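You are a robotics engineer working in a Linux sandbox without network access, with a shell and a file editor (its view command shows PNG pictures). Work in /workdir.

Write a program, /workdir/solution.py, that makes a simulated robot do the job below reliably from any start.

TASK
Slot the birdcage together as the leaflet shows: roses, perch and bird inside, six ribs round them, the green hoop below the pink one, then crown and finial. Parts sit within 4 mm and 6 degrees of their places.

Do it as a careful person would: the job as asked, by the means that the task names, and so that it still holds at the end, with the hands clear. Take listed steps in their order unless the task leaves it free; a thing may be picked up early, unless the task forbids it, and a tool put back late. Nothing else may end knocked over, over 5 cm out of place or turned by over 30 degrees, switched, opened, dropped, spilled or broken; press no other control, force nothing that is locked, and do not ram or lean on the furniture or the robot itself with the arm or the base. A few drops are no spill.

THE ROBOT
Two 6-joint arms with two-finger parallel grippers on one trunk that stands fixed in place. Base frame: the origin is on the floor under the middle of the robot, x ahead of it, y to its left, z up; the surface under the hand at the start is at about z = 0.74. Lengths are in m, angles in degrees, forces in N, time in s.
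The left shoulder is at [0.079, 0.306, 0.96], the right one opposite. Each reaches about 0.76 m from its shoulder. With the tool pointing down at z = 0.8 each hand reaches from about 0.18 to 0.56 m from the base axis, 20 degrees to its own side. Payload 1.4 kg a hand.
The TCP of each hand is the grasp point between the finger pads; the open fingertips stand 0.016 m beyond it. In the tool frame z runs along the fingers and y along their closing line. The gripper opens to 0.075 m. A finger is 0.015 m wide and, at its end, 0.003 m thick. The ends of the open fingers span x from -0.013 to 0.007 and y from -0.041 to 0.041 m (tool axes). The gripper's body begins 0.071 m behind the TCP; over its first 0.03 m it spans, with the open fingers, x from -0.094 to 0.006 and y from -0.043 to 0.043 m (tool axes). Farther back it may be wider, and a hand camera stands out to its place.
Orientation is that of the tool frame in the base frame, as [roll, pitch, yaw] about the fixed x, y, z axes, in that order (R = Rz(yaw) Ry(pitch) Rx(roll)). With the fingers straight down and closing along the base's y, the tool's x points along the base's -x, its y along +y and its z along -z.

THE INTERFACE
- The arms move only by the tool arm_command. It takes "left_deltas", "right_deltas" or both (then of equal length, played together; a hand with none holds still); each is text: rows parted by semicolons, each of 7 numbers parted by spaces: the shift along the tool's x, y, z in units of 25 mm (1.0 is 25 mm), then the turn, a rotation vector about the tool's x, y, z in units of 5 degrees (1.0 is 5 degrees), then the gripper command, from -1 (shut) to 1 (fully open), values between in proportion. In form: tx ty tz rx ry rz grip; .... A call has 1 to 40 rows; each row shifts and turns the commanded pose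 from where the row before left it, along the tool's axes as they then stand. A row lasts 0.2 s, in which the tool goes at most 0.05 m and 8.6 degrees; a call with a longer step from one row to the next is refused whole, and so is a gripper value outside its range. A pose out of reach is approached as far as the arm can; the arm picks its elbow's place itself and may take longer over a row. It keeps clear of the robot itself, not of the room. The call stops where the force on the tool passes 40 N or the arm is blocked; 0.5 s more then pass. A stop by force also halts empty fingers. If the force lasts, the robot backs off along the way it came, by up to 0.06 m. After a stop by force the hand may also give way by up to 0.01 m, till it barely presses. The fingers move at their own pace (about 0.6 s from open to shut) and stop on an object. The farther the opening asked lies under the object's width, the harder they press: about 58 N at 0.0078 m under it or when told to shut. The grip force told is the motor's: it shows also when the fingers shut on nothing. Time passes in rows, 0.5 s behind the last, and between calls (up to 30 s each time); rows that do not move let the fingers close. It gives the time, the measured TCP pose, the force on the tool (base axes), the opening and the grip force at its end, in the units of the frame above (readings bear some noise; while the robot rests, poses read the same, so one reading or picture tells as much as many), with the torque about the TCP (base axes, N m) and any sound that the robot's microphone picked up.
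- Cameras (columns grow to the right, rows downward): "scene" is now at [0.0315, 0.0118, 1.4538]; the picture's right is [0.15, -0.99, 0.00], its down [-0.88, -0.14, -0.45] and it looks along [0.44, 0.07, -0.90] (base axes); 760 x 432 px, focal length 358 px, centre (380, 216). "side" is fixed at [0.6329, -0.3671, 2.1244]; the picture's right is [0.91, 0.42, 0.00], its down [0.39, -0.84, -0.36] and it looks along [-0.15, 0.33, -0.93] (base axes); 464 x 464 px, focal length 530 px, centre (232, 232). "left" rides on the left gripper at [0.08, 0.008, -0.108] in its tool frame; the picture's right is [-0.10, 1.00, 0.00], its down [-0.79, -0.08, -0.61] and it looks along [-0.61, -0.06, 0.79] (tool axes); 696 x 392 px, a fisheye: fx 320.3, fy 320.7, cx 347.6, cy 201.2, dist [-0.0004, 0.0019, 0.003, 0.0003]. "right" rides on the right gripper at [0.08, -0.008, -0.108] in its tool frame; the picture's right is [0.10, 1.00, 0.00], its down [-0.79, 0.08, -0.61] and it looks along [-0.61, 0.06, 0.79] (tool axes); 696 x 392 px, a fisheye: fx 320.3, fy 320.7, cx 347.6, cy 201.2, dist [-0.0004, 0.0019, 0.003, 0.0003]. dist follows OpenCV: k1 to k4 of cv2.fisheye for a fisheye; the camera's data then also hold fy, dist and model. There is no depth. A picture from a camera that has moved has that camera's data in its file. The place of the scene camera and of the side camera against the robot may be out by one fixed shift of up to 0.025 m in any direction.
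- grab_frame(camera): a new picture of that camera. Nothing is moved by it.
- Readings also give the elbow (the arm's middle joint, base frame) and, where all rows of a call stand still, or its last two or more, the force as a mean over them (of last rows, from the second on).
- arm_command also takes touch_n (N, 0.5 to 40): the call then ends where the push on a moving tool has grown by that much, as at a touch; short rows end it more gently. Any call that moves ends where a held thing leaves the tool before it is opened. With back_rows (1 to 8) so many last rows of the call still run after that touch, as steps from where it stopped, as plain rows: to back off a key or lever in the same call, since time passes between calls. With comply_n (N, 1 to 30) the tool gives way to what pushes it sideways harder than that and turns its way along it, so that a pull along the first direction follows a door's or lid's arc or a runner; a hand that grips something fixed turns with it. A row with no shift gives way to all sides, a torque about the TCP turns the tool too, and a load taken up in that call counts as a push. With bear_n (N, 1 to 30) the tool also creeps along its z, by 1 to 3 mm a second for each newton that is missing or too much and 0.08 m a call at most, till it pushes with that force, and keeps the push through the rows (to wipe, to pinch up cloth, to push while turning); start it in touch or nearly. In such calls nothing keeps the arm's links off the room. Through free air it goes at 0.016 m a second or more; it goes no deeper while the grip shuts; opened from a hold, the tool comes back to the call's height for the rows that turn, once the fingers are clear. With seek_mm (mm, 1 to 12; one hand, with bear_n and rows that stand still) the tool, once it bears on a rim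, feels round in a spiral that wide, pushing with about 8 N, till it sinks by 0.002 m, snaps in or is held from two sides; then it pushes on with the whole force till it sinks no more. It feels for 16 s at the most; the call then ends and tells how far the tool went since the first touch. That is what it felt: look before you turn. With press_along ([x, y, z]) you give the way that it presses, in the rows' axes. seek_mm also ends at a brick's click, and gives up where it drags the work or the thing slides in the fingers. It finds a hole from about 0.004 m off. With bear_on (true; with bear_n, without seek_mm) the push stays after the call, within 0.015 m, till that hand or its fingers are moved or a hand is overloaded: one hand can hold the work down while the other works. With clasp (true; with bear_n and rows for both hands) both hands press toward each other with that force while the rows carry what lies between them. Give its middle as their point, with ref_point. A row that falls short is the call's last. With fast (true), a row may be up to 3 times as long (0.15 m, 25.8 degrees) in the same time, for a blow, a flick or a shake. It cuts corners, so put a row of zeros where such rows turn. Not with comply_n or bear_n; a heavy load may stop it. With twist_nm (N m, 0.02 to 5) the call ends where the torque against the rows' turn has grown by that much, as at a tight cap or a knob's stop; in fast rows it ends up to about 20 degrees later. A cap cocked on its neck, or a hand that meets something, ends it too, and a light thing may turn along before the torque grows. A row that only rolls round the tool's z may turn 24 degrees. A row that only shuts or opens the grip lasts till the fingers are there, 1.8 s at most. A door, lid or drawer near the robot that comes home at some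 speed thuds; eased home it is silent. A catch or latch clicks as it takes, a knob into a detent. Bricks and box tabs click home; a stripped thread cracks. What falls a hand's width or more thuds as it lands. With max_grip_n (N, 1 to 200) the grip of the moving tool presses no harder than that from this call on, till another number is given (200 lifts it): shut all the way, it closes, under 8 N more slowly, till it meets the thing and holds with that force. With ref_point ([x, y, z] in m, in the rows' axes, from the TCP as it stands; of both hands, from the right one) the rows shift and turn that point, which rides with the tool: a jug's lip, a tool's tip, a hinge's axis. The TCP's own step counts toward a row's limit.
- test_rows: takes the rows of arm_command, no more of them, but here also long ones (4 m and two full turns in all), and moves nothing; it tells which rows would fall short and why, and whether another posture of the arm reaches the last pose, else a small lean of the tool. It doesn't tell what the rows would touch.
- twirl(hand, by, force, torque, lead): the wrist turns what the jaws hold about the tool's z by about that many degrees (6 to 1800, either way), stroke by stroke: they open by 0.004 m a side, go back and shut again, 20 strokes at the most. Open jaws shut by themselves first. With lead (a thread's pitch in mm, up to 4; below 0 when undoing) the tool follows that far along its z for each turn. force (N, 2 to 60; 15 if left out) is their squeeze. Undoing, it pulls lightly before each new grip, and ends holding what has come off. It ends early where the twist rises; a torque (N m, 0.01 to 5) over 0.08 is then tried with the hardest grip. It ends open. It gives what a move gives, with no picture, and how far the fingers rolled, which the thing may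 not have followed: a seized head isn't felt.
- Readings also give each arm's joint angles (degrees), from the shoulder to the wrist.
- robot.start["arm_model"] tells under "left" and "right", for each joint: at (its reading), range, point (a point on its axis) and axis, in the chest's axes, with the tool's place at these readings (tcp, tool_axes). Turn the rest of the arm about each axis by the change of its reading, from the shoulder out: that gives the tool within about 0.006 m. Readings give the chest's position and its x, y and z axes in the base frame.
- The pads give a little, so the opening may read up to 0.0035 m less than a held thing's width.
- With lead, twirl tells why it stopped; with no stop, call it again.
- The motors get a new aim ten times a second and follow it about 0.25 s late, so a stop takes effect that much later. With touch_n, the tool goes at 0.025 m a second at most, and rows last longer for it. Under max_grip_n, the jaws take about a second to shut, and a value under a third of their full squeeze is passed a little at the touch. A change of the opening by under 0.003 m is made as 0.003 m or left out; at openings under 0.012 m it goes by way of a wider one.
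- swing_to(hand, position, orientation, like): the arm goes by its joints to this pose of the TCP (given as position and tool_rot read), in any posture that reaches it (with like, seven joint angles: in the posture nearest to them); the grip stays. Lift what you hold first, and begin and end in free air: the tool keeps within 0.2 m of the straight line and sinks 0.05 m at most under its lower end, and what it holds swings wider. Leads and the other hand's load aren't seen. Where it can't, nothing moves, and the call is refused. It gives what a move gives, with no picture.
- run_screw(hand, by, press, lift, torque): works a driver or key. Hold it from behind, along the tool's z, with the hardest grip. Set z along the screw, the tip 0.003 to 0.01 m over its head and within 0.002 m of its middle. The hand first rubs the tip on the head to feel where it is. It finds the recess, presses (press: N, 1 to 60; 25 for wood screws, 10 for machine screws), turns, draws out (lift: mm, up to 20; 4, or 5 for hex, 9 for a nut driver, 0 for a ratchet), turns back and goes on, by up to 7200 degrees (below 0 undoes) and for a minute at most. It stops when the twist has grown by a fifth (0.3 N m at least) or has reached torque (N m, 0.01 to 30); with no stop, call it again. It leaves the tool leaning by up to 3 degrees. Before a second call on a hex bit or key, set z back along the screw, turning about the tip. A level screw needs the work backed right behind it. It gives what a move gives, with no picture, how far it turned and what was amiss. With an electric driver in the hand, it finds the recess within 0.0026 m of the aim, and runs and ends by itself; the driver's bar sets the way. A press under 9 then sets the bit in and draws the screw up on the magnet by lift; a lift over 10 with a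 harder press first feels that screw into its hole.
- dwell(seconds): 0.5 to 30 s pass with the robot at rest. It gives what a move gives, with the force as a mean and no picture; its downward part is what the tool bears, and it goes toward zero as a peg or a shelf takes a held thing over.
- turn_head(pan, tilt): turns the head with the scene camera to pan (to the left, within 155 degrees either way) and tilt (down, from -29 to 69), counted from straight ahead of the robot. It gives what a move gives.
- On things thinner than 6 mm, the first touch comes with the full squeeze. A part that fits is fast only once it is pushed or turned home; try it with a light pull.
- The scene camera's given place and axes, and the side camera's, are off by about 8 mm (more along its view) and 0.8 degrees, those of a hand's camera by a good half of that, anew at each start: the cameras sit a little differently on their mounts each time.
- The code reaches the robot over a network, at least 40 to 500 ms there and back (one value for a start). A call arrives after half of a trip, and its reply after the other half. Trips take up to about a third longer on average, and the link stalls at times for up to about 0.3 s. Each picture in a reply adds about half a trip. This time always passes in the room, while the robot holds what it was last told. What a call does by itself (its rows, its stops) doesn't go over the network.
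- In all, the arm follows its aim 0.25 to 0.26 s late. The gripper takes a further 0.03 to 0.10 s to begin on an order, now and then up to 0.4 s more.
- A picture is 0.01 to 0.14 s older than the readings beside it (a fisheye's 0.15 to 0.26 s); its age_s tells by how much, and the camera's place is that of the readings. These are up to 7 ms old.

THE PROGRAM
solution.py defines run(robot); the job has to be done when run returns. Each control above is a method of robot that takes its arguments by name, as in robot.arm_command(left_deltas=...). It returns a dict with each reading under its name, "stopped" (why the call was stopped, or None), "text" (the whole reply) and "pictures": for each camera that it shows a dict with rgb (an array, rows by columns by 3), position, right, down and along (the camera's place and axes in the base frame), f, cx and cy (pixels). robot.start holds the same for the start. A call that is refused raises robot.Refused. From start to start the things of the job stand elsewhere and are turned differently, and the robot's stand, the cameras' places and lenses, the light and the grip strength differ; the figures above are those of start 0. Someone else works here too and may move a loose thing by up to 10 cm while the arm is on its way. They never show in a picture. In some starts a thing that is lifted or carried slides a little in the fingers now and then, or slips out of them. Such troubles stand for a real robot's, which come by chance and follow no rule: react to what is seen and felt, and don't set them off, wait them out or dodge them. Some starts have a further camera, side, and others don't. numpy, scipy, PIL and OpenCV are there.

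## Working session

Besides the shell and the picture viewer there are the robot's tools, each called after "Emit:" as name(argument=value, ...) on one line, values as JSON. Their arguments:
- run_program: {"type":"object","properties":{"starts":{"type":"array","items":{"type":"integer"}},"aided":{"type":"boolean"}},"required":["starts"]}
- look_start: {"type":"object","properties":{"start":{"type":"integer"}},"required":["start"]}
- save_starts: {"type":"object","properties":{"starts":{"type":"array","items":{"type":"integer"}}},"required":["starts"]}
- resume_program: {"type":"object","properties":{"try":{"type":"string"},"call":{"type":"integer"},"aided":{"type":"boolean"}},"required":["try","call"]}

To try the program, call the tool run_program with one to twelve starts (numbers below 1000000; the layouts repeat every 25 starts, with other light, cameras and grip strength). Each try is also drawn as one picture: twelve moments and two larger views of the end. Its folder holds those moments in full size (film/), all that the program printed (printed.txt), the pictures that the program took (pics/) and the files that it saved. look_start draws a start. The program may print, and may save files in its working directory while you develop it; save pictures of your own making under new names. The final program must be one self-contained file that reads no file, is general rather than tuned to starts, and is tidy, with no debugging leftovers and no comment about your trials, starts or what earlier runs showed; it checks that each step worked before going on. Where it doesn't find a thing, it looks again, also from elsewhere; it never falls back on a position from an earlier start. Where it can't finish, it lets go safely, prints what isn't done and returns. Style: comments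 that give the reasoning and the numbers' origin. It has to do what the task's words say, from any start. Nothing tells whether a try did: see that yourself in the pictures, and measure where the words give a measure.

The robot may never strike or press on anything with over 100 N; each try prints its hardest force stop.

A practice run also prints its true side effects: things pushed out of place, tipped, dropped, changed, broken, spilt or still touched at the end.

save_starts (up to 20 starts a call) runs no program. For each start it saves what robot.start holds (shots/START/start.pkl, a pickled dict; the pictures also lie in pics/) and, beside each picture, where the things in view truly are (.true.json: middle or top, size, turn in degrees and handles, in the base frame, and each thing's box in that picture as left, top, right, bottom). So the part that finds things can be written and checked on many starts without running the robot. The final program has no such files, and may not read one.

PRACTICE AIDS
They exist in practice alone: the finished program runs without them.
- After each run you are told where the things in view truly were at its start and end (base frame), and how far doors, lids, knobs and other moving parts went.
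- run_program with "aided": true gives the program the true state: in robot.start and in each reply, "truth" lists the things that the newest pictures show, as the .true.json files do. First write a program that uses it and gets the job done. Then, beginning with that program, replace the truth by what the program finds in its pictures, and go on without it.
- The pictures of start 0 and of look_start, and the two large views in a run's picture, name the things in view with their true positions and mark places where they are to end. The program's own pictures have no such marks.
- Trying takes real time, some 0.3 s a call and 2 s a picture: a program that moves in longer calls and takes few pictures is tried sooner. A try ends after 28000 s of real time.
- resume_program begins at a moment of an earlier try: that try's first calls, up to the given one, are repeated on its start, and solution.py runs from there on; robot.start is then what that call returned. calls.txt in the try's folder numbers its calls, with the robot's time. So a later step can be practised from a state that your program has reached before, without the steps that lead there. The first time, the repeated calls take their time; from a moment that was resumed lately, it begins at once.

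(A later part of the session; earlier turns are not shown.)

```bash
cd /workdir; wc src/l_job.py; head -c 29000 src/l_job.py
```

```text
  470  2833 24792 src/l_job.py
# ----------------------------------------------------------------------------------------------
# The job
# ----------------------------------------------------------------------------------------------

TOUCH = 10              # N; the force that the motors tell wanders by about 4
PRESENT = 0.45          # the support of an outline that is there is 0.5 to 0.9, of one that isn't under 0.3


class Part:
    """T is where it is (None if that isn't known); place is the number of the place that it fills, if any."""

    def __init__(self, kind):
        self.kind, self.solid, self.T, self.place, self.views = kind, SOLIDS[kind], None, None, []


class Hold:
    """A part in a hand. P is its pose in the tool, centre the point between the pads in the tool."""

    def __init__(self, hand, part, P, grasp, width):
        self.hand, self.part, self.P, self.width = hand, part, P, width
        self.grasp_width, self.rest, self.support = grasp.width, part.T[:3, :3], 0.0

    def stance(self):
        return Stance(0.0, self.hand, Grasp(inverse(self.P), max(self.grasp_width, round(self.width)), 0.0), None, None, None)


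# Base frame. Parked, a hand is high and to its own side; from the lookouts the cameras cover the table between them.
PARKED = {hand: pose(tool_turn(0, 10), [290, side * 380, 1010]) for hand, side in zip(HANDS, (1, -1))}
LOOKOUTS = [(260, 180, 0, -15), (260, 400, 0, -15), (330, 60, -60, 0), (420, 330, -70, 10), (400, 250, 60, 0), (250, 0, -20, -25)]


class Job:
    def __init__(self, robot):
        self.rig, self.hold = Rig(robot), None
        self.parts = [Part(kind) for kind, _ in PLACES]

    # -- What stands where ---------------------------------------------------------------------

    def things(self, *but):
        if self.hold:
            self.hold.part.T = self.rig.tool(self.hold.hand) @ self.hold.P
        return [(FIXTURES, np.eye(4))] + [(p.solid, p.T) for p in self.parts if p.T is not None and p not in but]

    def room(self, *but, other_arm=None):
        return Room(self.rig.board, self.things(*but), other_arm)

    def look(self, camera):
        return self.rig.look(camera, self.things())

    def target(self, number):
        """A place, set by the part that bears it where that one has play in its own seat."""
        kind, T = PLACES[number]
        for part in self.parts:
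            if part.place is not None and (kind, part.kind) in (("bird", "perch"), ("finial", "crown")):
                base = PLACES[part.place][1]
                return pose(T[:3, :3], carry(part.T, T[:3, 3] - base[:3, 3]))
        return T

    # -- Getting about -------------------------------------------------------------------------

    def travel(self, hand, goal, opening=None):
        rig, other = self.rig, OTHER[hand]
        for attempt in range(2):
            carried = [self.hold.part] if self.hold and self.hold.hand == hand else []
            room = self.room(*carried, other_arm=rig.balls(other))
            load = (self.hold.part.solid, self.hold.P) if carried else None
            if room.clearance(hand, goal[None], opening or rig.opening(hand), load)[0] > (0 if attempt or self.hold else -5):
                way = find_way(room, hand, rig.tool(hand), goal, rig.opening(hand), load)
                if way is not None:
                    stopped = rig.follow(hand, way, opening=opening)
                    if stopped:
                        raise Trouble("the %s hand was stopped on its way: %s" % (hand, stopped))
                    return
            if attempt or (self.hold and self.hold.hand == other):
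                break
            self.park(other, alone=True)
        raise Trouble("no clear way for the %s hand" % hand)

    def park(self, hand, alone=False):
        goal = inverse(self.rig.board) @ PARKED[hand]
        if np.abs(step_between(self.rig.tool(hand), goal)).max() < 15:
            return
        if not alone:
            return self.travel(hand, goal)
        room = self.room(other_arm=self.rig.balls(OTHER[hand]))
        way = find_way(room, hand, self.rig.tool(hand), goal, self.rig.opening(hand))
        if way is None or self.rig.follow(hand, way):
            raise Trouble("the %s hand can't get out of the way" % hand)

    def make_room(self, hand, poses):
        """Parks the other hand if it stands near any of these poses of this one."""
        room = Room(self.rig.board, [], self.rig.balls(OTHER[hand]))
        if room.arm_gaps(*arm_balls(hand, self.rig.board, np.array(poses), WIDEST)).min() < 25:
            self.park(OTHER[hand])

    def watch(self, hand, points, but=(), holder_poses=()):
        """Brings an empty hand to where it sees these points. Returns whether it got there."""
        rig, other = self.rig, OTHER[hand]
        poses = np.array([rig.tool(other), *holder_poses])
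        centres, radii = arm_balls(other, rig.board, poses, rig.opening(other) + SPARE)
        room = self.room(other_arm=(centres.reshape(-1, 3), np.tile(radii, len(poses))))
        screens = self.things(*but) + [(gripper_solid(round(rig.opening(other))), poses[min(1, len(poses) - 1)])]
        across = points.mean(0) - carry(poses[1], MOUNT[other][:3, 3]) if len(holder_poses) else None
        for goal in vantages(room, hand, rig.tool(hand), points, screens, (centres[0, radii > 20], radii[radii > 20]), across)[:3]:
            if np.abs(step_between(rig.tool(hand), goal)).max() < 12:
                return True
            way = find_way(self.room(other_arm=rig.balls(other)), hand, rig.tool(hand), goal, rig.opening(hand))
            if way is not None:
                if rig.follow(hand, way):
                    raise Trouble("the %s hand was stopped on its way" % hand)
                return True
        return False

    # -- Finding -------------------------------------------------------------------------------

    def lost(self, kind=None):
        return [p for p in self.parts if p.T is None and kind in (None, p.kind)]

    def loose(self, kind):
        return [p for p in self.parts if p.kind == kind and p.place is None and p.T is not None]

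    def spot(self, views):
        """Looks for all lost parts in these views: first where they are laid out, then anywhere; big ones first."""
        views = [view for view in views if view.located]
        for kind, T in [*(("rib", T) for T in IN_RACK), *ON_RAILS.items()]:
            if self.lost(kind) and all(p.T is None or difference(kind, p.T, T)[0] > 15 for p in self.parts if p.kind == kind):
                fit = fit_solid(SOLIDS[kind], T, spread_of([1, 1, 0.3], [0.7, 0.7, 1]), views, self.things(), tries=300)
                if fit.count > 40 and fit.support > PRESENT:
                    self.lost(kind)[0].T = fit.T
        for kind in ("green hoop", "pink hoop", "crown", "bird", "rose", "perch", "rib", "finial"):
            lost = self.lost(kind)
            for part, sighting in zip(lost, sightings(views, kind, self.things(), len(lost)) if lost else ()):
                part.T, part.views = sighting.T, views[:2]

    def search(self, kind=None, earlier=()):
        """Looks from one place after another till all parts, or one of this kind, are found."""
        def lookouts():
            for hand in HANDS:
                self.park(hand)
            yield [self.look(camera) for camera in (*HANDS, "scene")] + list(earlier)
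            for x, y, towards, tilt in LOOKOUTS:
                views = []
                for hand, side in zip(HANDS, (1, -1)):
                    with contextlib.suppress(Trouble):
                        goal = pose(tool_turn(side * towards, tilt), [x, side * y, 990])
                        self.travel(hand, inverse(self.rig.board) @ goal, WIDEST)
                        views.append(self.look(hand))
                yield views

        missing = len(self.lost(kind))
        for views in lookouts() if missing else ():
            self.spot(views)
            if len(self.lost(kind)) < (missing if kind else 1):
                return

    def sight(self, part, view):
        """Finds the part anew in a close picture, near where it was thought to be. Returns whether it is there."""
        kind, known = part.kind, self.things(part)
        middle = carry(part.T, part.solid.middle)
        fit = fit_solid(part.solid, part.T, about_middle(part.solid, part.T, [2, 2, 0.7], 2), [view], known)
        if part.solid.radius > 50 and fit.support > PRESENT or fit.support > 0.8:
            part.T = fit.T
            return True
        if not view.shows(view.pixels(middle)):
            return False
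        found = max((sight_at([view, *earlier], kind, view.pixels(middle), known, [part.T]) for earlier in (part.views, [])),
                    key=lambda s: s.score)
        if found.score > CONVINCING - 0.05:
            part.T = found.T
        return found.score > CONVINCING - 0.05

    # -- Holding -------------------------------------------------------------------------------

    def check_grip(self):
        if self.rig.opening(self.hold.hand) < min(0.5 * self.hold.width, self.hold.width - 2):
            raise Trouble("the %s has left the fingers" % self.hold.part.kind)

    def measure(self, *watchers):
        """Finds the held part's pose in the hand, from the hand's own camera and any watchers'. Returns the views."""
        hold = self.hold
        self.check_grip()
        taken = [self.look(hand) for hand in (hold.hand, *watchers)]
        views = [view for view in taken if view is taken[0] or (view.located and taken[0].located)]
        tool, solid, known = self.rig.tool(hold.hand), hold.part.solid, self.things(hold.part)
        for view in views:
            view.screens = views[-1].screens

        def fit(pivot, mm, degrees):
            T = tool @ nudged(hold.P, np.r_[0, 0, 0, 0, pivot, 0], Z * 7)
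            spread = spread_at(spread_of(mm, degrees, tool[:3, :3]), T[:3, 3] - carry(tool, Z * 7))
            return fit_solid(solid, T, spread, views, known)

        # Between flat pads a part can slide along them and pivot about their closing line, but hardly do more.
        loose = 0.5 if solid.radius > 50 else 1.0
        best = fit(0, [1.2, 0.7, 1.2], np.array([2, 3, 2]) * loose)
        if best.support < 0.7:
            others = [fit(pivot, [4, 1, 4], np.array([5, 9, 5]) * loose) for pivot in (0, -20 * loose, 20 * loose)]
            if max(f.support for f in [best, *others]) < PRESENT:
                others += [fit(pivot, [5, 1, 5], [6, 9, 6]) for pivot in (-90, -65, -40, -20, 20, 40, 65, 90)]
            other = max(others, key=lambda f: f.support)
            best = other if other.support > best.support + 0.07 else best
        if best.support > 0.3:
            hold.P = inverse(tool) @ best.T
        hold.part.T, hold.support = tool @ hold.P, best.support
        return taken

    def close_on(self, part, stance):
        """From the stand-off, goes in along the fingers and shuts them. Returns the new hold."""
        rig, hand, tool = self.rig, stance.hand, stance.tool
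        rig.settle(hand, stand_off(stance), 2.0)
        if rig.move(hand, tool, pace=5, touch_n=TOUCH) and np.linalg.norm(step_between(rig.tool(hand), tool)[:3]) > 3:
            rig.shift(hand, 25 * stance.away)
            raise Trouble("the %s hand met something on its way in to the %s" % (hand, part.kind))
        rig.settle(hand, tool, 1.5, tries=2)
        rig.set_jaws(hand, 0)
        width = rig.opening(hand)
        if width < 1.5 or width > stance.grasp.width + 6:
            rig.set_jaws(hand, stance.opening)
            rig.shift(hand, STAND_OFF * stance.away)
            raise Trouble("the fingers shut to %.0f mm on the %s" % (width, part.kind))
        # Shutting draws the part and the hand together along the closing line.
        P = inverse(rig.tool(hand)) @ part.T
        off = (P @ inverse(inverse(tool) @ part.T))[1, 3]
        return Hold(hand, part, shifted(P, -Y * off), stance.grasp, width)

    def pick(self, part, stance):
        """Returns without the part if it turns out to lie otherwise than was planned for."""
        rig, hand, planned = self.rig, stance.hand, part.T
        self.make_room(hand, [stance.tool, stand_off(stance)])
        self.travel(hand, stand_off(stance), stance.opening)
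        view = self.look(hand)
        if not self.sight(part, view):
            part.T = None
            self.spot([view])
            raise Trouble("the %s is no longer where it was" % part.kind)
        part.T, part.views = levelled(part.kind, part.T), [view]
        apart, turned = difference(part.kind, planned, part.T)
        if apart > 7 or turned > 12:
            return
        # The hand follows the part's shift and its turn about the vertical; a fitted lean is too unsure to follow.
        twin = min(twins(part.kind), key=lambda t: np.linalg.norm(step_between(planned, part.T @ t)[3:]))
        part.T, pads = part.T @ twin, carry(stance.tool, Z * 7)
        step = np.r_[carry(part.T @ inverse(planned), pads) - pads, 0, 0, step_between(planned, part.T)[5]]
        tool = nudged(stance.tool, step, pads)
        room = self.room(part)
        tool = next((T for T in (shifted(tool, Z * up) for up in range(4)) if room.clearance(hand, T[None], stance.opening)[0] > 2), None)
        if tool is None:
            return
        self.hold, part.place, part.views = self.close_on(part, stance._replace(tool=tool)), None, []
        if rig.shift(hand, Z * max(PICK_LIFT, FREE[part.kind] if self.in_cage(part) else 0), pace=8):
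            raise Trouble("the %s could not be lifted" % part.kind)
        self.measure()

    @staticmethod
    def in_cage(part):
        return np.hypot(*part.T[:2, 3]) < SLOT_RADIUS + 10 and part.T[2, 2] > 0.9

    def let_go(self, stance):
        hand, self.hold.part.T = self.hold.hand, self.rig.tool(self.hold.hand) @ self.hold.P
        self.rig.set_jaws(hand, stance.opening)
        self.hold = None
        if self.rig.shift(hand, STAND_OFF * stance.away, pace=10):
            raise Trouble("the %s hand was stopped as it backed off" % hand)

    def hand_over(self, meeting):
        rig, hold, taker = self.rig, self.hold, meeting.taker
        part, grasp_pose = hold.part, inverse(meeting.giver_tool @ hold.P) @ taker.tool
        self.make_room(hold.hand, [meeting.giver_tool])
        self.travel(hold.hand, meeting.giver_tool)
        self.travel(taker.hand, stand_off(taker), taker.opening)
        planned = hold.P
        view = self.measure(taker.hand)[1]
        if np.linalg.norm(carry(hold.P @ grasp_pose, Z * 7) - carry(planned @ grasp_pose, Z * 7)) > 6:
            return
        # What counts is where the part is as the taker sees it, whatever is amiss with either arm's place.
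        fit = fit_solid(part.solid, part.T, about_middle(part.solid, part.T, 2.5, 1), [view], self.things(part))
        part.T = fit.T if fit.support > PRESENT else part.T
        new_hold = self.close_on(part, taker._replace(tool=part.T @ grasp_pose))
        new_hold.rest = hold.rest
        rig.set_jaws(hold.hand, min(hold.width + SPARE, WIDEST))
        self.hold = new_hold
        if rig.shift(hold.hand, -STAND_OFF * rig.tool(hold.hand)[:3, 2], pace=10):
            raise Trouble("the %s hand was stopped as it backed off" % hold.hand)
        self.measure(hold.hand)
        self.park(hold.hand)

    def set_down(self, stance):
        hand, part = stance.hand, self.hold.part
        self.make_room(hand, [stance.tool, stand_off(stance)])
        self.travel(hand, shifted(stance.tool, Z * 15))
        self.measure()
        self.rig.shift(hand, -Z * (carry(part.T, part.solid.all_corners)[:, 2].min() + 0.5), pace=3, touch_n=TOUCH, pressing=True)
        self.let_go(stance)
        view = self.look(hand)
        if not self.sight(part, view):
            part.T = None
            self.spot([view])
        part.views = [view]

    # -- Putting in ----------------------------------------------------------------------------

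    def insert(self, number, stance):
        """Lowers the held part into its place, measuring before and after each push, and lets go once it is home."""
        rig, hold, hand = self.rig, self.hold, stance.hand
        part, kind, place = hold.part, hold.part.kind, self.target(number)
        entry, pegged = ENTRY[kind], kind in PEG_DEPTH or kind == "rib"
        tip = -Z * entry * pegged
        poses = [shifted(stance.tool, Z * (entry + 2)), stance.tool, stand_off(stance), shifted(stance.tool, Z * FREE[kind])]
        self.make_room(hand, poses)
        self.travel(hand, poses[-1])
        near_tip = part.solid.skin(5.0)[part.solid.skin(5.0)[:, 2] < 12]
        watched = self.watch(OTHER[hand], carry(shifted(place, Z * (entry + 2)), near_tip), [part], poses)
        watchers = [OTHER[hand]] * watched

        def tool_for(height, aside=np.zeros(3)):
            R = swing((rig.tool(hand) @ hold.P)[:3, 2], Z) @ rig.tool(hand)[:3, :3]
            if kind not in ROUND:
                R = min(((place @ twin @ inverse(hold.P))[:3, :3] for twin in twins(kind)), key=lambda Q: -np.sum(Q * R))
            return pose(R, place[:3, 3] + Z * height + aside - R @ hold.P[:3, 3])

        pushes = corrections = 0
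        for _ in range(16):
            self.measure(*watchers)
            height, off = part.T[2, 3] - place[2, 3], (carry(part.T, tip) - place[:3, 3]) * [1, 1, 0]
            lean = difference(kind, place, part.T)[1]
            if height < 1.3 and np.linalg.norm(off) < 3:
                break
            if pushes >= 5 or lean > 15:
                rig.shift(hand, Z * max(FREE[kind] - height, 1), pace=5)
                raise Trouble("the %s doesn't go into its place" % kind)
            aside = heading(140.0 * pushes) * 1.2 * (pushes >= 2)
            if height < entry - 3 and np.linalg.norm(off) < 3:
                # It is in, but not home.
                pushes += 1
                rig.move(hand, tool_for(-2.5), pace=2, touch_n=2 * TOUCH, pressing=True)
            elif entry + 0.5 < height < entry + 4.5 and lean < 4 and np.linalg.norm(off - aside) < 0.7 + 0.25 * corrections:
                pushes, corrections = pushes + 1, 0
                rig.shift(hand, -Z * (height + 2 if pegged else min(height + 2, 12)), pace=2, touch_n=TOUCH, pressing=True)
            else:
                corrections += 1
                if height < entry + 0.5:
                    rig.shift(hand, Z * (entry + 3 - height), pace=4)
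                goal = tool_for(entry + 2.5, aside)
                if joints_for(hand, rig.board @ goal)[1] < 0:
                    raise Trouble("the %s has turned too far in the fingers" % kind)
                if rig.move(hand, goal, pace=5 if height < entry + 20 else 10, touch_n=TOUCH) is None:
                    rig.settle(hand, goal, 0.6, carry(hold.P, tip), 2)
        else:
            raise Trouble("the %s doesn't come to stand over its place" % kind)
        self.let_go(stance)
        self.verify(part, number, [self.look(camera) for camera in (hand, *watchers)])

    def verify(self, part, number, views):
        place, known = self.target(number), self.things(part)
        fit = fit_solid(part.solid, part.T, spread_of(2, 2), [view for view in views if view.located], known)
        apart, turned = difference(part.kind, place, fit.T)
        if fit.support < 0.3:
            part.T = None
            raise Trouble("the %s is not to be seen in its place" % part.kind)
        part.T = fit.T
        if apart > 3.5 or turned > 5:
            raise Trouble("the %s sits %.0f mm and %.0f degrees off its place" % (part.kind, apart, turned))
        part.place = number

    # -- Deciding what to do next --------------------------------------------------------------

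    def placings(self, number, *but):
        """The stances for filling a place. A firm hold counts double here, and a camera below the fingers sees a peg best."""
        kind, room = PLACES[number][0], self.room(*but)
        found = (either_hand(room, kind, self.target(number), FREE[kind], GRASPS[kind])
                 or either_hand(room, kind, self.target(number), FREE[kind], GRASPS[kind], 0.4))
        return sorted((s._replace(cost=s.cost + s.grasp.cost / 2 + max(s.tool[2, 0] + 0.6, 0)) for s in found), key=lambda s: s.cost)

    def fetch(self, number):
        kind = PLACES[number][0]
        if not self.loose(kind):
            self.search(kind)
        loose = self.loose(kind)
        if not loose:
            raise Trouble("no %s is to be found" % kind)
        placings, plans, makeshifts = self.placings(number, *filter(self.in_cage, loose)), [], []
        # A rib that isn't in the rack may be in the way, so it comes first. The rack's near end is kept for the ribs
        # that the right hand can take straight to their slots; those that change hands come from its far end.
        loose.sort(key=lambda p: np.hypot(*p.T[:2, 3]))
        for part in [p for p in loose if not in_box(p.T[:3, 3], RACK)] or loose[::max(len(loose) - 1, 1)]:
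            part.T, room = levelled(kind, part.T), self.room(part)
            picks = (either_hand(room, kind, part.T, PICK_LIFT, GRASPS[kind])
                     or either_hand(room, kind, part.T, PICK_LIFT, GRASPS[kind], 0.3))
            makeshifts += [(part, room, picks)] if picks else []
            direct = direct_pick(picks, placings)
            plans += [(*direct, part)] if direct else []
        for part, room, picks in makeshifts[-1:] if min((plan[0] for plan in plans), default=99) > 9 else ():
            meeting = find_meeting(room, kind, picks, placings) if kind not in ("rose", "finial") else None
            relay = find_relay(room, kind, picks, placings, [part.T[:3, :3]]) if kind in ROUND else None
            plans += [(way.cost + 2, way.hold, part) for way in (meeting, relay) if way] + [(99, picks[0], part)]
        if not plans:
            raise Trouble("neither hand can get at the %s" % kind)
        _, stance, part = min(plans, key=lambda plan: plan[0])
        self.pick(part, stance)

    def pass_on(self, number):
        """Takes the held part one step on: into its place if this hold serves there, else towards a hold that does."""
        hold, kind = self.hold, self.hold.part.kind
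        room, held = self.room(hold.part), hold.stance()
        direct = stances(room, hold.hand, kind, self.target(number), FREE[kind], [held.grasp], 0.4)
        if direct:
            return self.insert(number, direct[0])
        placings = self.placings(number, hold.part)
        relay = find_relay(room, kind, [held], placings, [hold.rest], 0.4) if kind in ROUND else None
        if relay:
            return self.set_down(relay.stance)
        meeting = (find_meeting(room, kind, [held], placings)
                   or find_meeting(room, kind, [held], go_betweens(kind, held, placings)))
        if meeting:
            return self.hand_over(meeting)
        self.put_down()

    def put_down(self):
        hold = self.hold
        stance = find_put_down(self.room(hold.part), hold.hand, hold.part.kind, hold.P, min(hold.width + SPARE, WIDEST))
        if stance is None:
            raise Trouble("there is nowhere to put the %s down" % hold.part.kind)
        self.set_down(stance)

    def regain(self):
        """After trouble: finds out whether the part is still in the hand."""
        if self.hold:
            try:
                self.check_grip()
            except Trouble:
                hand, self.hold.part.T, self.hold = self.hold.hand, None, None
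                self.rig.set_jaws(hand, 20)

    def filled(self, number):
        return any(part.place == number for part in self.parts)

    def fill(self, number):
        """Works at one place till it is filled. Returns whether it is."""
        for _ in range(16):
            try:
                self.pass_on(number) if self.hold else self.fetch(number)
            except Trouble as trouble:
                print("Trying again, as", trouble)
                self.regain()
            if self.filled(number):
                return True
        return False

    def assemble(self):
        self.search(earlier=self.rig.first_views)
        for number in range(len(PLACES)):
            if not self.filled(number) and not self.fill(number):
                return

    def finish(self):
        """Leaves both hands empty and clear of the work."""
        with contextlib.suppress(Trouble):
            if self.hold:
                self.put_down()
        for hand in HANDS:
            with contextlib.suppress(Trouble):
                self.park(hand)


def run(robot):
    job = Job(robot)
    job.assemble()
    job.finish()
    missing = [kind for number, (kind, _) in enumerate(PLACES) if not job.filled(number)]
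    print("Not in place: " + ", ".join(missing) if missing else "The birdcage is together.")
```

```bash
cd /workdir; cat dev.py exp.py solution.py tools/env.py tools/sh.py tools/t27.py tools/truth.py; ls runs | tail -20; ls runs/011_start4 | head -30
```

```text
"""Development harness: loads src, records every call."""
import glob,pickle,time,sys,os,traceback
os.environ['OMP_NUM_THREADS']='1'; os.environ['OPENBLAS_NUM_THREADS']='1'
for _f in sorted(glob.glob('/workdir/src/*.py')): exec(compile(open(_f).read(),_f,'exec'))
cv2.setNumThreads(1)
np.set_printoptions(precision=1,suppress=True,linewidth=200)
_log=open('log.txt','a'); _t0=time.time()
def log(*a):
    print('%5.0f'%(time.time()-_t0),*[('%.2f'%x if isinstance(x,(float,np.floating)) else x) for x in a],file=_log,flush=True)
_print=print
def print(*a,**k):
    _print(*a,**k)
    if 'file' not in k: log('PRINT',*a)
class Recorder:
    def __init__(s,robot): s._r=robot; s.start=robot.start; s.Refused=robot.Refused; s.calls=0; s.shots=0; s.last=robot.start; s.truth=robot.start.get('truth'); s.f=open('calls.pkl','ab')
    def __getattr__(s,name):
        def call(**k):
            r=getattr(s._r,name)(**k); s.calls+=1
            if r.get('truth'): s.truth=r['truth']
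            pickle.dump((name,k,{a:b for a,b in r.items() if a not in('pictures','text')}),s.f); s.f.flush()
            if name=='grab_frame':
                s.shots+=1; s.pic=r['pictures'][k['camera']]
            elif name!='test_rows':
                s.last=r; h='left' if 'left_deltas' in k else 'right'
                o={a:b for a,b in k.items() if not a.endswith('deltas')}
                snd=[l for l in r['text'].split('\n') if 'sound' in l.lower() or 'heard' in l.lower()]
                log('     #%d'%s.calls,name[:3],h[0],k.get(h+'_deltas','').count(';')+1,o or '','F',np.array(r[h+'_wrist_force']).round(0),'w %.1f/%.0fN'%(r[h+'_grip_width']*1000,r[h+'_grip_force']),r['stopped'] or '',*snd)
            return r
        return call
JOB=None
def th(T): z=T[:3,2]; return '%d/%d/r%d'%(round(angle_between(z,-Z)),round(np.degrees(np.arctan2(z[1],z[0]))),round(T[2,0]*10))
def gs(s): return '%s w%s @%s %s open %s c%.1f'%(s.hand[0],s.grasp and s.grasp.width,s.grasp and carry(s.grasp.G,Z*7).round().astype(int).tolist(),th(s.tool) if s.tool is not None else '',s.opening,s.cost)
def ps(T): return 'None' if T is None else '%s tilt %.1f yaw %.1f'%(T[:3,3],angle_between(T[:3,2],Z),np.degrees(np.arctan2(T[1,0],T[0,0])))
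_look=Rig.look
def look(self,cam,things=()):
    before=self.tool(cam) if cam in HANDS else None; b0=self.board; v=_look(self,cam,things); r=self.robot; v.n=r.shots
    pic=dict(r.pic); pic['rgb']=np.asarray(pic['rgb'],np.uint8)
    pickle.dump(dict(pic=pic,cam=cam,read={k:x for k,x in r.last.items() if k not in('pictures','text')},T=v.T,tool=getattr(v,'tool',None),located=v.located,white=self.white[cam],opening=getattr(v,'opening',0),board=self.board,truth=r.truth,call=r.calls,
        screens=[(round(self.opening(h)),self.tool(h)) for h in HANDS],arms=v.arms,parts=[(p.kind,p.T,p.place) for p in JOB.parts],hold=JOB.hold and (JOB.hold.hand,JOB.parts.index(JOB.hold.part),JOB.hold.P)),open('shot%03d.pkl'%r.shots,'wb'))
    log('     #%d'%r.calls,'shot',r.shots,cam[0],'NOT LOCATED' if not v.located else '' if before is None else step_between(before,v.tool),'' if b0 is self.board else 'BOARD MOVED %s'%step_between(b0,self.board)); return v
Rig.look=look
def wrap(name,before=None,after=None):
    f=getattr(Job,name)
    def g(self,*a,**k):
        if before: log(name.upper() if name in('fill',) else '  '+name,before(self,*a,**k))
        r=f(self,*a,**k)
        if after: log('   ='+name,after(self,r,*a,**k))
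        return r
    setattr(Job,name,g)
def save(J,tag):
    g=J.rig; h=J.hold
    d=dict(calls=g.robot.calls,shots=g.robot.shots,rig={k:v for k,v in vars(g).items() if k not in('robot','first_views','finger_views','error','reply')},reply={k:v for k,v in g.reply.items() if k!='pictures'},
      error={k:vars(e) for k,e in g.error.items()},parts=[{k:v for k,v in vars(p).items() if k not in('solid','views')} for p in J.parts],hold=h and dict(vars(h),part=J.parts.index(h.part)),
      job={k:v for k,v in vars(J).items() if k not in('rig','hold','parts')})
    pickle.dump(d,open('state%04d.pkl'%g.robot.calls,'wb')); return '%s [state %d] t=%.0f'%(tag,g.robot.calls,g.reply['clock'])
def restore(path,robot):
    global JOB
    d=pickle.load(open(path,'rb')); J=JOB=Job.__new__(Job); g=J.rig=Rig.__new__(Rig); vars(g).update(d['rig']); g.robot=robot; g.reply=robot.last=d['reply']; g.first_views=[]; g.finger_views={h:[None]*4 for h in HANDS}
    robot.calls,robot.shots=d['calls'],d['shots']; g.error={}; vars(J).update(d['job'])
    for k,e in d['error'].items(): g.error[k]=ArmError.__new__(ArmError); vars(g.error[k]).update(e)
    J.parts=[Part(p['kind']) for p in d['parts']]
    for p,q in zip(J.parts,d['parts']): vars(p).update(q)
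    J.hold=None
    if d['hold']: J.hold=Hold.__new__(Hold); vars(J.hold).update(d['hold']); J.hold.part=J.parts[d['hold']['part']]
    return J
_init=Job.__init__
def init(self,robot):
    global JOB
    JOB=self; _init(self,robot); log('board',ps(self.rig.board))
Job.__init__=init
wrap('fill',lambda J,n:save(J,'%d %s'%(n,PLACES[n][0])))
wrap('pass_on',lambda J,n:save(J,''))
wrap('pick',lambda J,p,s:'%s at %s: %s'%(p.kind,ps(p.T),gs(s)))
wrap('sight',None,lambda J,r,p,v:'%s %s'%(r,ps(p.T)))
wrap('hand_over',lambda J,m:'giver %s %s taker %s c%.1f'%(th(m.giver_tool),m.giver_tool[:3,3].round(),gs(m.taker),m.cost))
wrap('set_down',lambda J,s:gs(s)); wrap('put_down',lambda J:'')
wrap('insert',lambda J,n,s:gs(s))
wrap('search',lambda J,kind=None,earlier=():kind,lambda J,r,*a,**k:'lost %s'%[p.kind for p in J.lost()])
wrap('watch',None,lambda J,r,h,*a:'%s %s %s'%(r,th(J.rig.tool(h)),J.rig.tool(h)[:3,3].round()))
_measure=Job.measure
def measure(J,*w):
    P=J.hold.P; r=_measure(J,*w); h=J.hold; kind=h.part.kind; T=h.part.T
    n=next((k for k in range(len(PLACES)) if not J.filled(k)),0); tip=carry(T,-Z*ENTRY[kind]*(kind in PEG_DEPTH or kind=='rib'))-J.target(n)[:3,3]
    log('   =measure sup %.2f dP %s'%(h.support,step_between(P,h.P)),'tip %s h %.1f lean %s'%(tip[:2],T[2,3]-J.target(n)[2,3],(turn_of(swing(Z,T[:3,2]))[:2] if kind in ROUND else min((step_between(J.target(n)@t,T)[3:] for t in twins(kind)),key=np.linalg.norm))) if np.hypot(*tip[:2])<25 else ps(T))
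    return r
Job.measure=measure
wrap('verify',None,lambda J,r,p,n,v:'%s off %s'%(p.kind,np.round(difference(p.kind,J.target(n),p.T),1)))
_run=run
def run(robot):
    if robot.start['clock']>0:
        J=restore(open('/workdir/resume.txt').read().strip(),robot)
        for n in range(len(PLACES)):
            if not J.filled(n) and (n>STOP or not J.fill(n)): break
        J.finish()
    else: _run(robot)
STOP=99
def run(robot):
    g={'__name__':'dev'}
    exec(compile(open('/workdir/dev.py').read(),'dev.py','exec'),g)
    exec(compile(open('/workdir/exp.py').read(),'exp.py','exec'),g)
    try: g['run'](g['Recorder'](robot))
    except Exception:
        import traceback; g['log'](traceback.format_exc()); print(traceback.format_exc()[-600:])
import sys,glob,pickle,time,json,os
for _f in sorted(glob.glob('/workdir/src/*.py')): exec(compile(open(_f).read(),_f,'exec'))
np.set_printoptions(precision=2,suppress=True,linewidth=200)
_o=dict(globals()); exec(open('/workdir/tools/old_board.py').read(),_o); old_locate=_o['locate_camera']
def rundir(run):
    a=str(run).split('s'); return sorted(glob.glob(f'/workdir/runs/{int(a[0]):03d}_start'+(a[1] if len(a)>1 else '*')))[0]
def load(run,n): return pickle.load(open(f'{rundir(run)}/shot{int(n):03d}.pkl','rb'))
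def start(s): return pickle.load(open(f'/workdir/shots/{s}/start.pkl','rb'))
def truth(s):
    out={}
    for f in sorted(glob.glob(f'/workdir/shots/{s%25}/pics/*.true.json')):
        for t in json.load(open(f))['things']: out[(t['name'],tuple(t['centre']))]=t
    return list(out.values())
def true_board(s):
    t=[t for t in truth(s) if t['name']=='green hoop'][0]; c=np.array(t['centre'])*1000
    return pose(p=[c[0]-10,c[1]+187,746])
def read_pose(rd,h): return pose(Rotation.from_euler('xyz',rd[h+'_tool_rot'],degrees=True).as_matrix(),np.array(rd[h+'_position'])*1000)
_s=open('/workdir/tools/meas.py').read(); exec(_s[_s.index('def ortho'):_s.index('def loc6')])
def loc(run,n):
    d=load(run,n); v=View(d['pic']); B=true_board(int(rundir(run).split('start')[1])); g=inverse(B)@v.told
    r=old_locate(v,g,(12,3)); v.T=r[0] if r else g; v.ok=r is not None; v.read=d['read']; v.tool=inverse(B)@read_pose(d['read'],d['cam']) if d['cam'] in('left','right') else None; v.guess=g; v.hand=d['cam']
    v.opening=d['read'][d['cam']+'_grip_width']*1000 if d['cam'] in HANDS else 0; balance(v)
    return v
def balance(v):
    w=white_of(v); v.balanced=v.rgb/(w if w is not None else np.float32([180,180,180])); return v
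def overlay(v,items,centre,half=34,S=300,screens=(),gamma=.75,dots=True):
    c=v.pixels(centre); h=half*v.f[0]/np.linalg.norm(centre-v.T[:3,3]); k=2*h/S; sg=-1 if v.dist is not None else 1
    im=cv2.warpAffine(v.rgb[:,:,::-1].copy(),np.array([[sg*k,0,c[0]-sg*h],[0,sg*k,c[1]-sg*h]]),(S,S),flags=cv2.INTER_CUBIC|cv2.WARP_INVERSE_MAP)
    im=np.uint8(255*np.clip(im/255,0,1)**gamma).copy()
    for j,(solid,T) in enumerate(items):
        for p in (v.pixels(outline(solid,T,v,[*v.screens,*screens],2.5)[0])-c)*sg/k+S/2: cv2.circle(im,tuple(np.int32(p*16)),12,((0,0,255),(0,255,255),(255,255,0))[j%3],-1,cv2.LINE_AA,4)
    return im
def shot(run,n):
    d=load(run,n); v=View(d['pic']); v.T=d['T']; v.tool=d['tool']; v.located=d['located']; v.balanced=v.rgb/d['white']; v.opening=d['opening']; v.hand=d['cam']; v.d=d; v.n=n
    v.screens=[(gripper_solid(round(v.opening)),v.tool)] if v.tool is not None else []
    if 'screens' in d: v.screens=[(gripper_solid(o),T) for o,T in d['screens']]; v.arms=d['arms']; v.parts=d['parts']
    return v
def calls(run):
    f=open(rundir(run)+'/calls.pkl','rb'); out=[]
    while True:
        try: out.append(pickle.load(f))
        except EOFError: return out

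def known(v,*but): return [(FIXTURES,np.eye(4))]+[(SOLIDS[k],T) for i,(k,T,_) in enumerate(v.parts) if T is not None and i not in but]
def ps(T): return 'None' if T is None else '%s tilt %.1f yaw %.1f'%(T[:3,3].round(1),angle_between(T[:3,2],Z),np.degrees(np.arctan2(T[1,0],T[0,0])))
def th(T): z=T[:3,2]; return '%d/%d/r%d'%(round(angle_between(z,-Z)),round(np.degrees(np.arctan2(z[1],z[0]))),round(T[2,0]*10))
def gs(s): return '%s w%s @%s %s open %s c%.1f'%(s.hand[0],s.grasp and s.grasp.width,s.grasp and carry(s.grasp.G,Z*7).round().astype(int).tolist(),th(s.tool) if s.tool is not None else '',s.opening,s.cost)
def montage(ims,cols=4,name='a'):
    ims=list(ims)
    while len(ims)%cols: ims.append(0*ims[0])
    cv2.imwrite('/workdir/v/%s.png'%name,np.vstack([np.hstack(ims[i:i+cols]) for i in range(0,len(ims),cols)]))
# usage: sh.py run n1 n2 ...  -> v/a.png montage of raw shots (upright)
exec(open('/workdir/tools/env.py').read())
run=sys.argv[1]; ims=[]
for n in sys.argv[2:]:
    d=load(run,n); im=np.uint8(255*(d['pic']['rgb'][:,:,::-1]/255.)**.8)
    if d['cam'] in HANDS: im=im[::-1,::-1]
    im=cv2.resize(np.ascontiguousarray(im),(696,392)); cv2.putText(im,f"{n} {d['cam']}",(5,20),0,.7,(0,255,255),2); ims.append(im)
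while len(ims)%2: ims.append(0*ims[0])
cv2.imwrite('/workdir/v/a.png',np.vstack([np.hstack(ims[i:i+2]) for i in range(0,len(ims),2)]))
t0=__import__('time').time()
exec(open('/workdir/tools/env.py').read())
print('load',time.time()-t0,{k:len(g) for k,g in GRASPS.items()})
class R:
    def __init__(s,st): s.start=st
def th(T): z=T[:3,2]; return '%d/%d'%(round(angle_between(z,-Z)),round(np.degrees(np.arctan2(z[1],z[0]))))
def gs(s): return '%s w%d @%s %s c%.1f'%(s.hand[0],s.grasp.width,carry(s.grasp.G,Z*7).round().astype(int).tolist(),th(s.tool) if s.tool is not None else '',s.cost)
class Dry(Job):
    def pick(s,part,st): print('   pick',gs(st),end=' '); s.hold=Hold(st.hand,part,inverse(st.grasp.G),st.grasp,st.grasp.width)
    def hand_over(s,m): print('-> meet %.1f'%m.cost,th(m.giver_tool),m.giver_tool[:3,3].round(),gs(m.taker),end=' '); r=s.hold.rest; s.hold=Hold(m.taker.hand,s.hold.part,inverse(m.taker.grasp.G),m.taker.grasp,m.taker.grasp.width); s.hold.rest=r
    def set_down(s,st): s.hold.part.T=st.tool@s.hold.P; print('-> down',s.hold.part.T[:3,3].round(),th(st.tool),end=' '); s.hold=None
    def insert(s,n,st): print('-> in',gs(st),end=''); s.hold.part.T=s.target(n); s.hold.part.place=n; s.hold=None
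    def search(s,kind=None,earlier=()): raise Trouble('search')
    def regain(s): raise SystemExit
for s in map(int,sys.argv[1:]):
    J=Dry(R(start(s))); J.spot(J.rig.first_views); print('START',s,J.rig.board[:3,3].round(),[p.kind for p in J.lost()])
    for n,(kind,_) in enumerate(PLACES):
        t0=time.time(); print(kind[:6].ljust(6),end='')
        try: J.fill(n)
        except SystemExit:
            p=J.hold.part if J.hold else [p for p in J.parts if p.kind==kind and p.place is None][0]; J.hold=None; p.T=PLACES[n][1]; p.place=n
        print(' %.0fs'%(time.time()-t0),flush=True)
import json,glob,pickle,sys
def things(s):
    out={}
    for f in sorted(glob.glob(f'/workdir/shots/{s}/pics/*.true.json')):
        for t in json.load(open(f))['things']:
            out[(t['name'],tuple(t['centre']))]=t
    return list(out.values())
if __name__=='__main__':
  for s in map(int,sys.argv[1:]):
    d=pickle.load(open(f'/workdir/shots/{s}/start.pkl','rb'))
    print('START',s,list(d['pictures']),d['left_position'],d['right_position'],d['head pan, tilt'], d['chest position'])
    ribs=[t for t in things(s) if 'rib' in t['name']]
    print('   ribs',[(t['centre'][:2]) for t in ribs], set(t['yaw'] for t in ribs))
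    for t in things(s):
        if 'rib' in t['name']: continue
        print('  ',t['name'],t['centre'],t['yaw'],t['tilt'],t['foot_top_z'],{k:v for k,v in t.items() if k not in('name','centre','yaw','tilt','foot_top_z','box','size')} or '')
002_start1
004_start1
005_start9
006_start9
007_start29
007_start4
008_start29
008_start4
008_start54
009_start29
009_start4
009_start54
010_start29
010_start4
010_start54
011_start4
011_start6
011_start7
011_start8
calls.pkl
calls.txt
film
film.png
log.txt
pics
printed.txt
shot001.pkl
shot002.pkl
shot003.pkl
shot004.pkl
shot005.pkl
shot006.pkl
shot007.pkl
shot008.pkl
shot009.pkl
shot010.pkl
shot011.pkl
shot012.pkl
shot013.pkl
shot014.pkl
shot015.pkl
shot016.pkl
shot017.pkl
shot018.pkl
shot019.pkl
shot020.pkl
shot021.pkl
shot022.pkl
shot023.pkl
```

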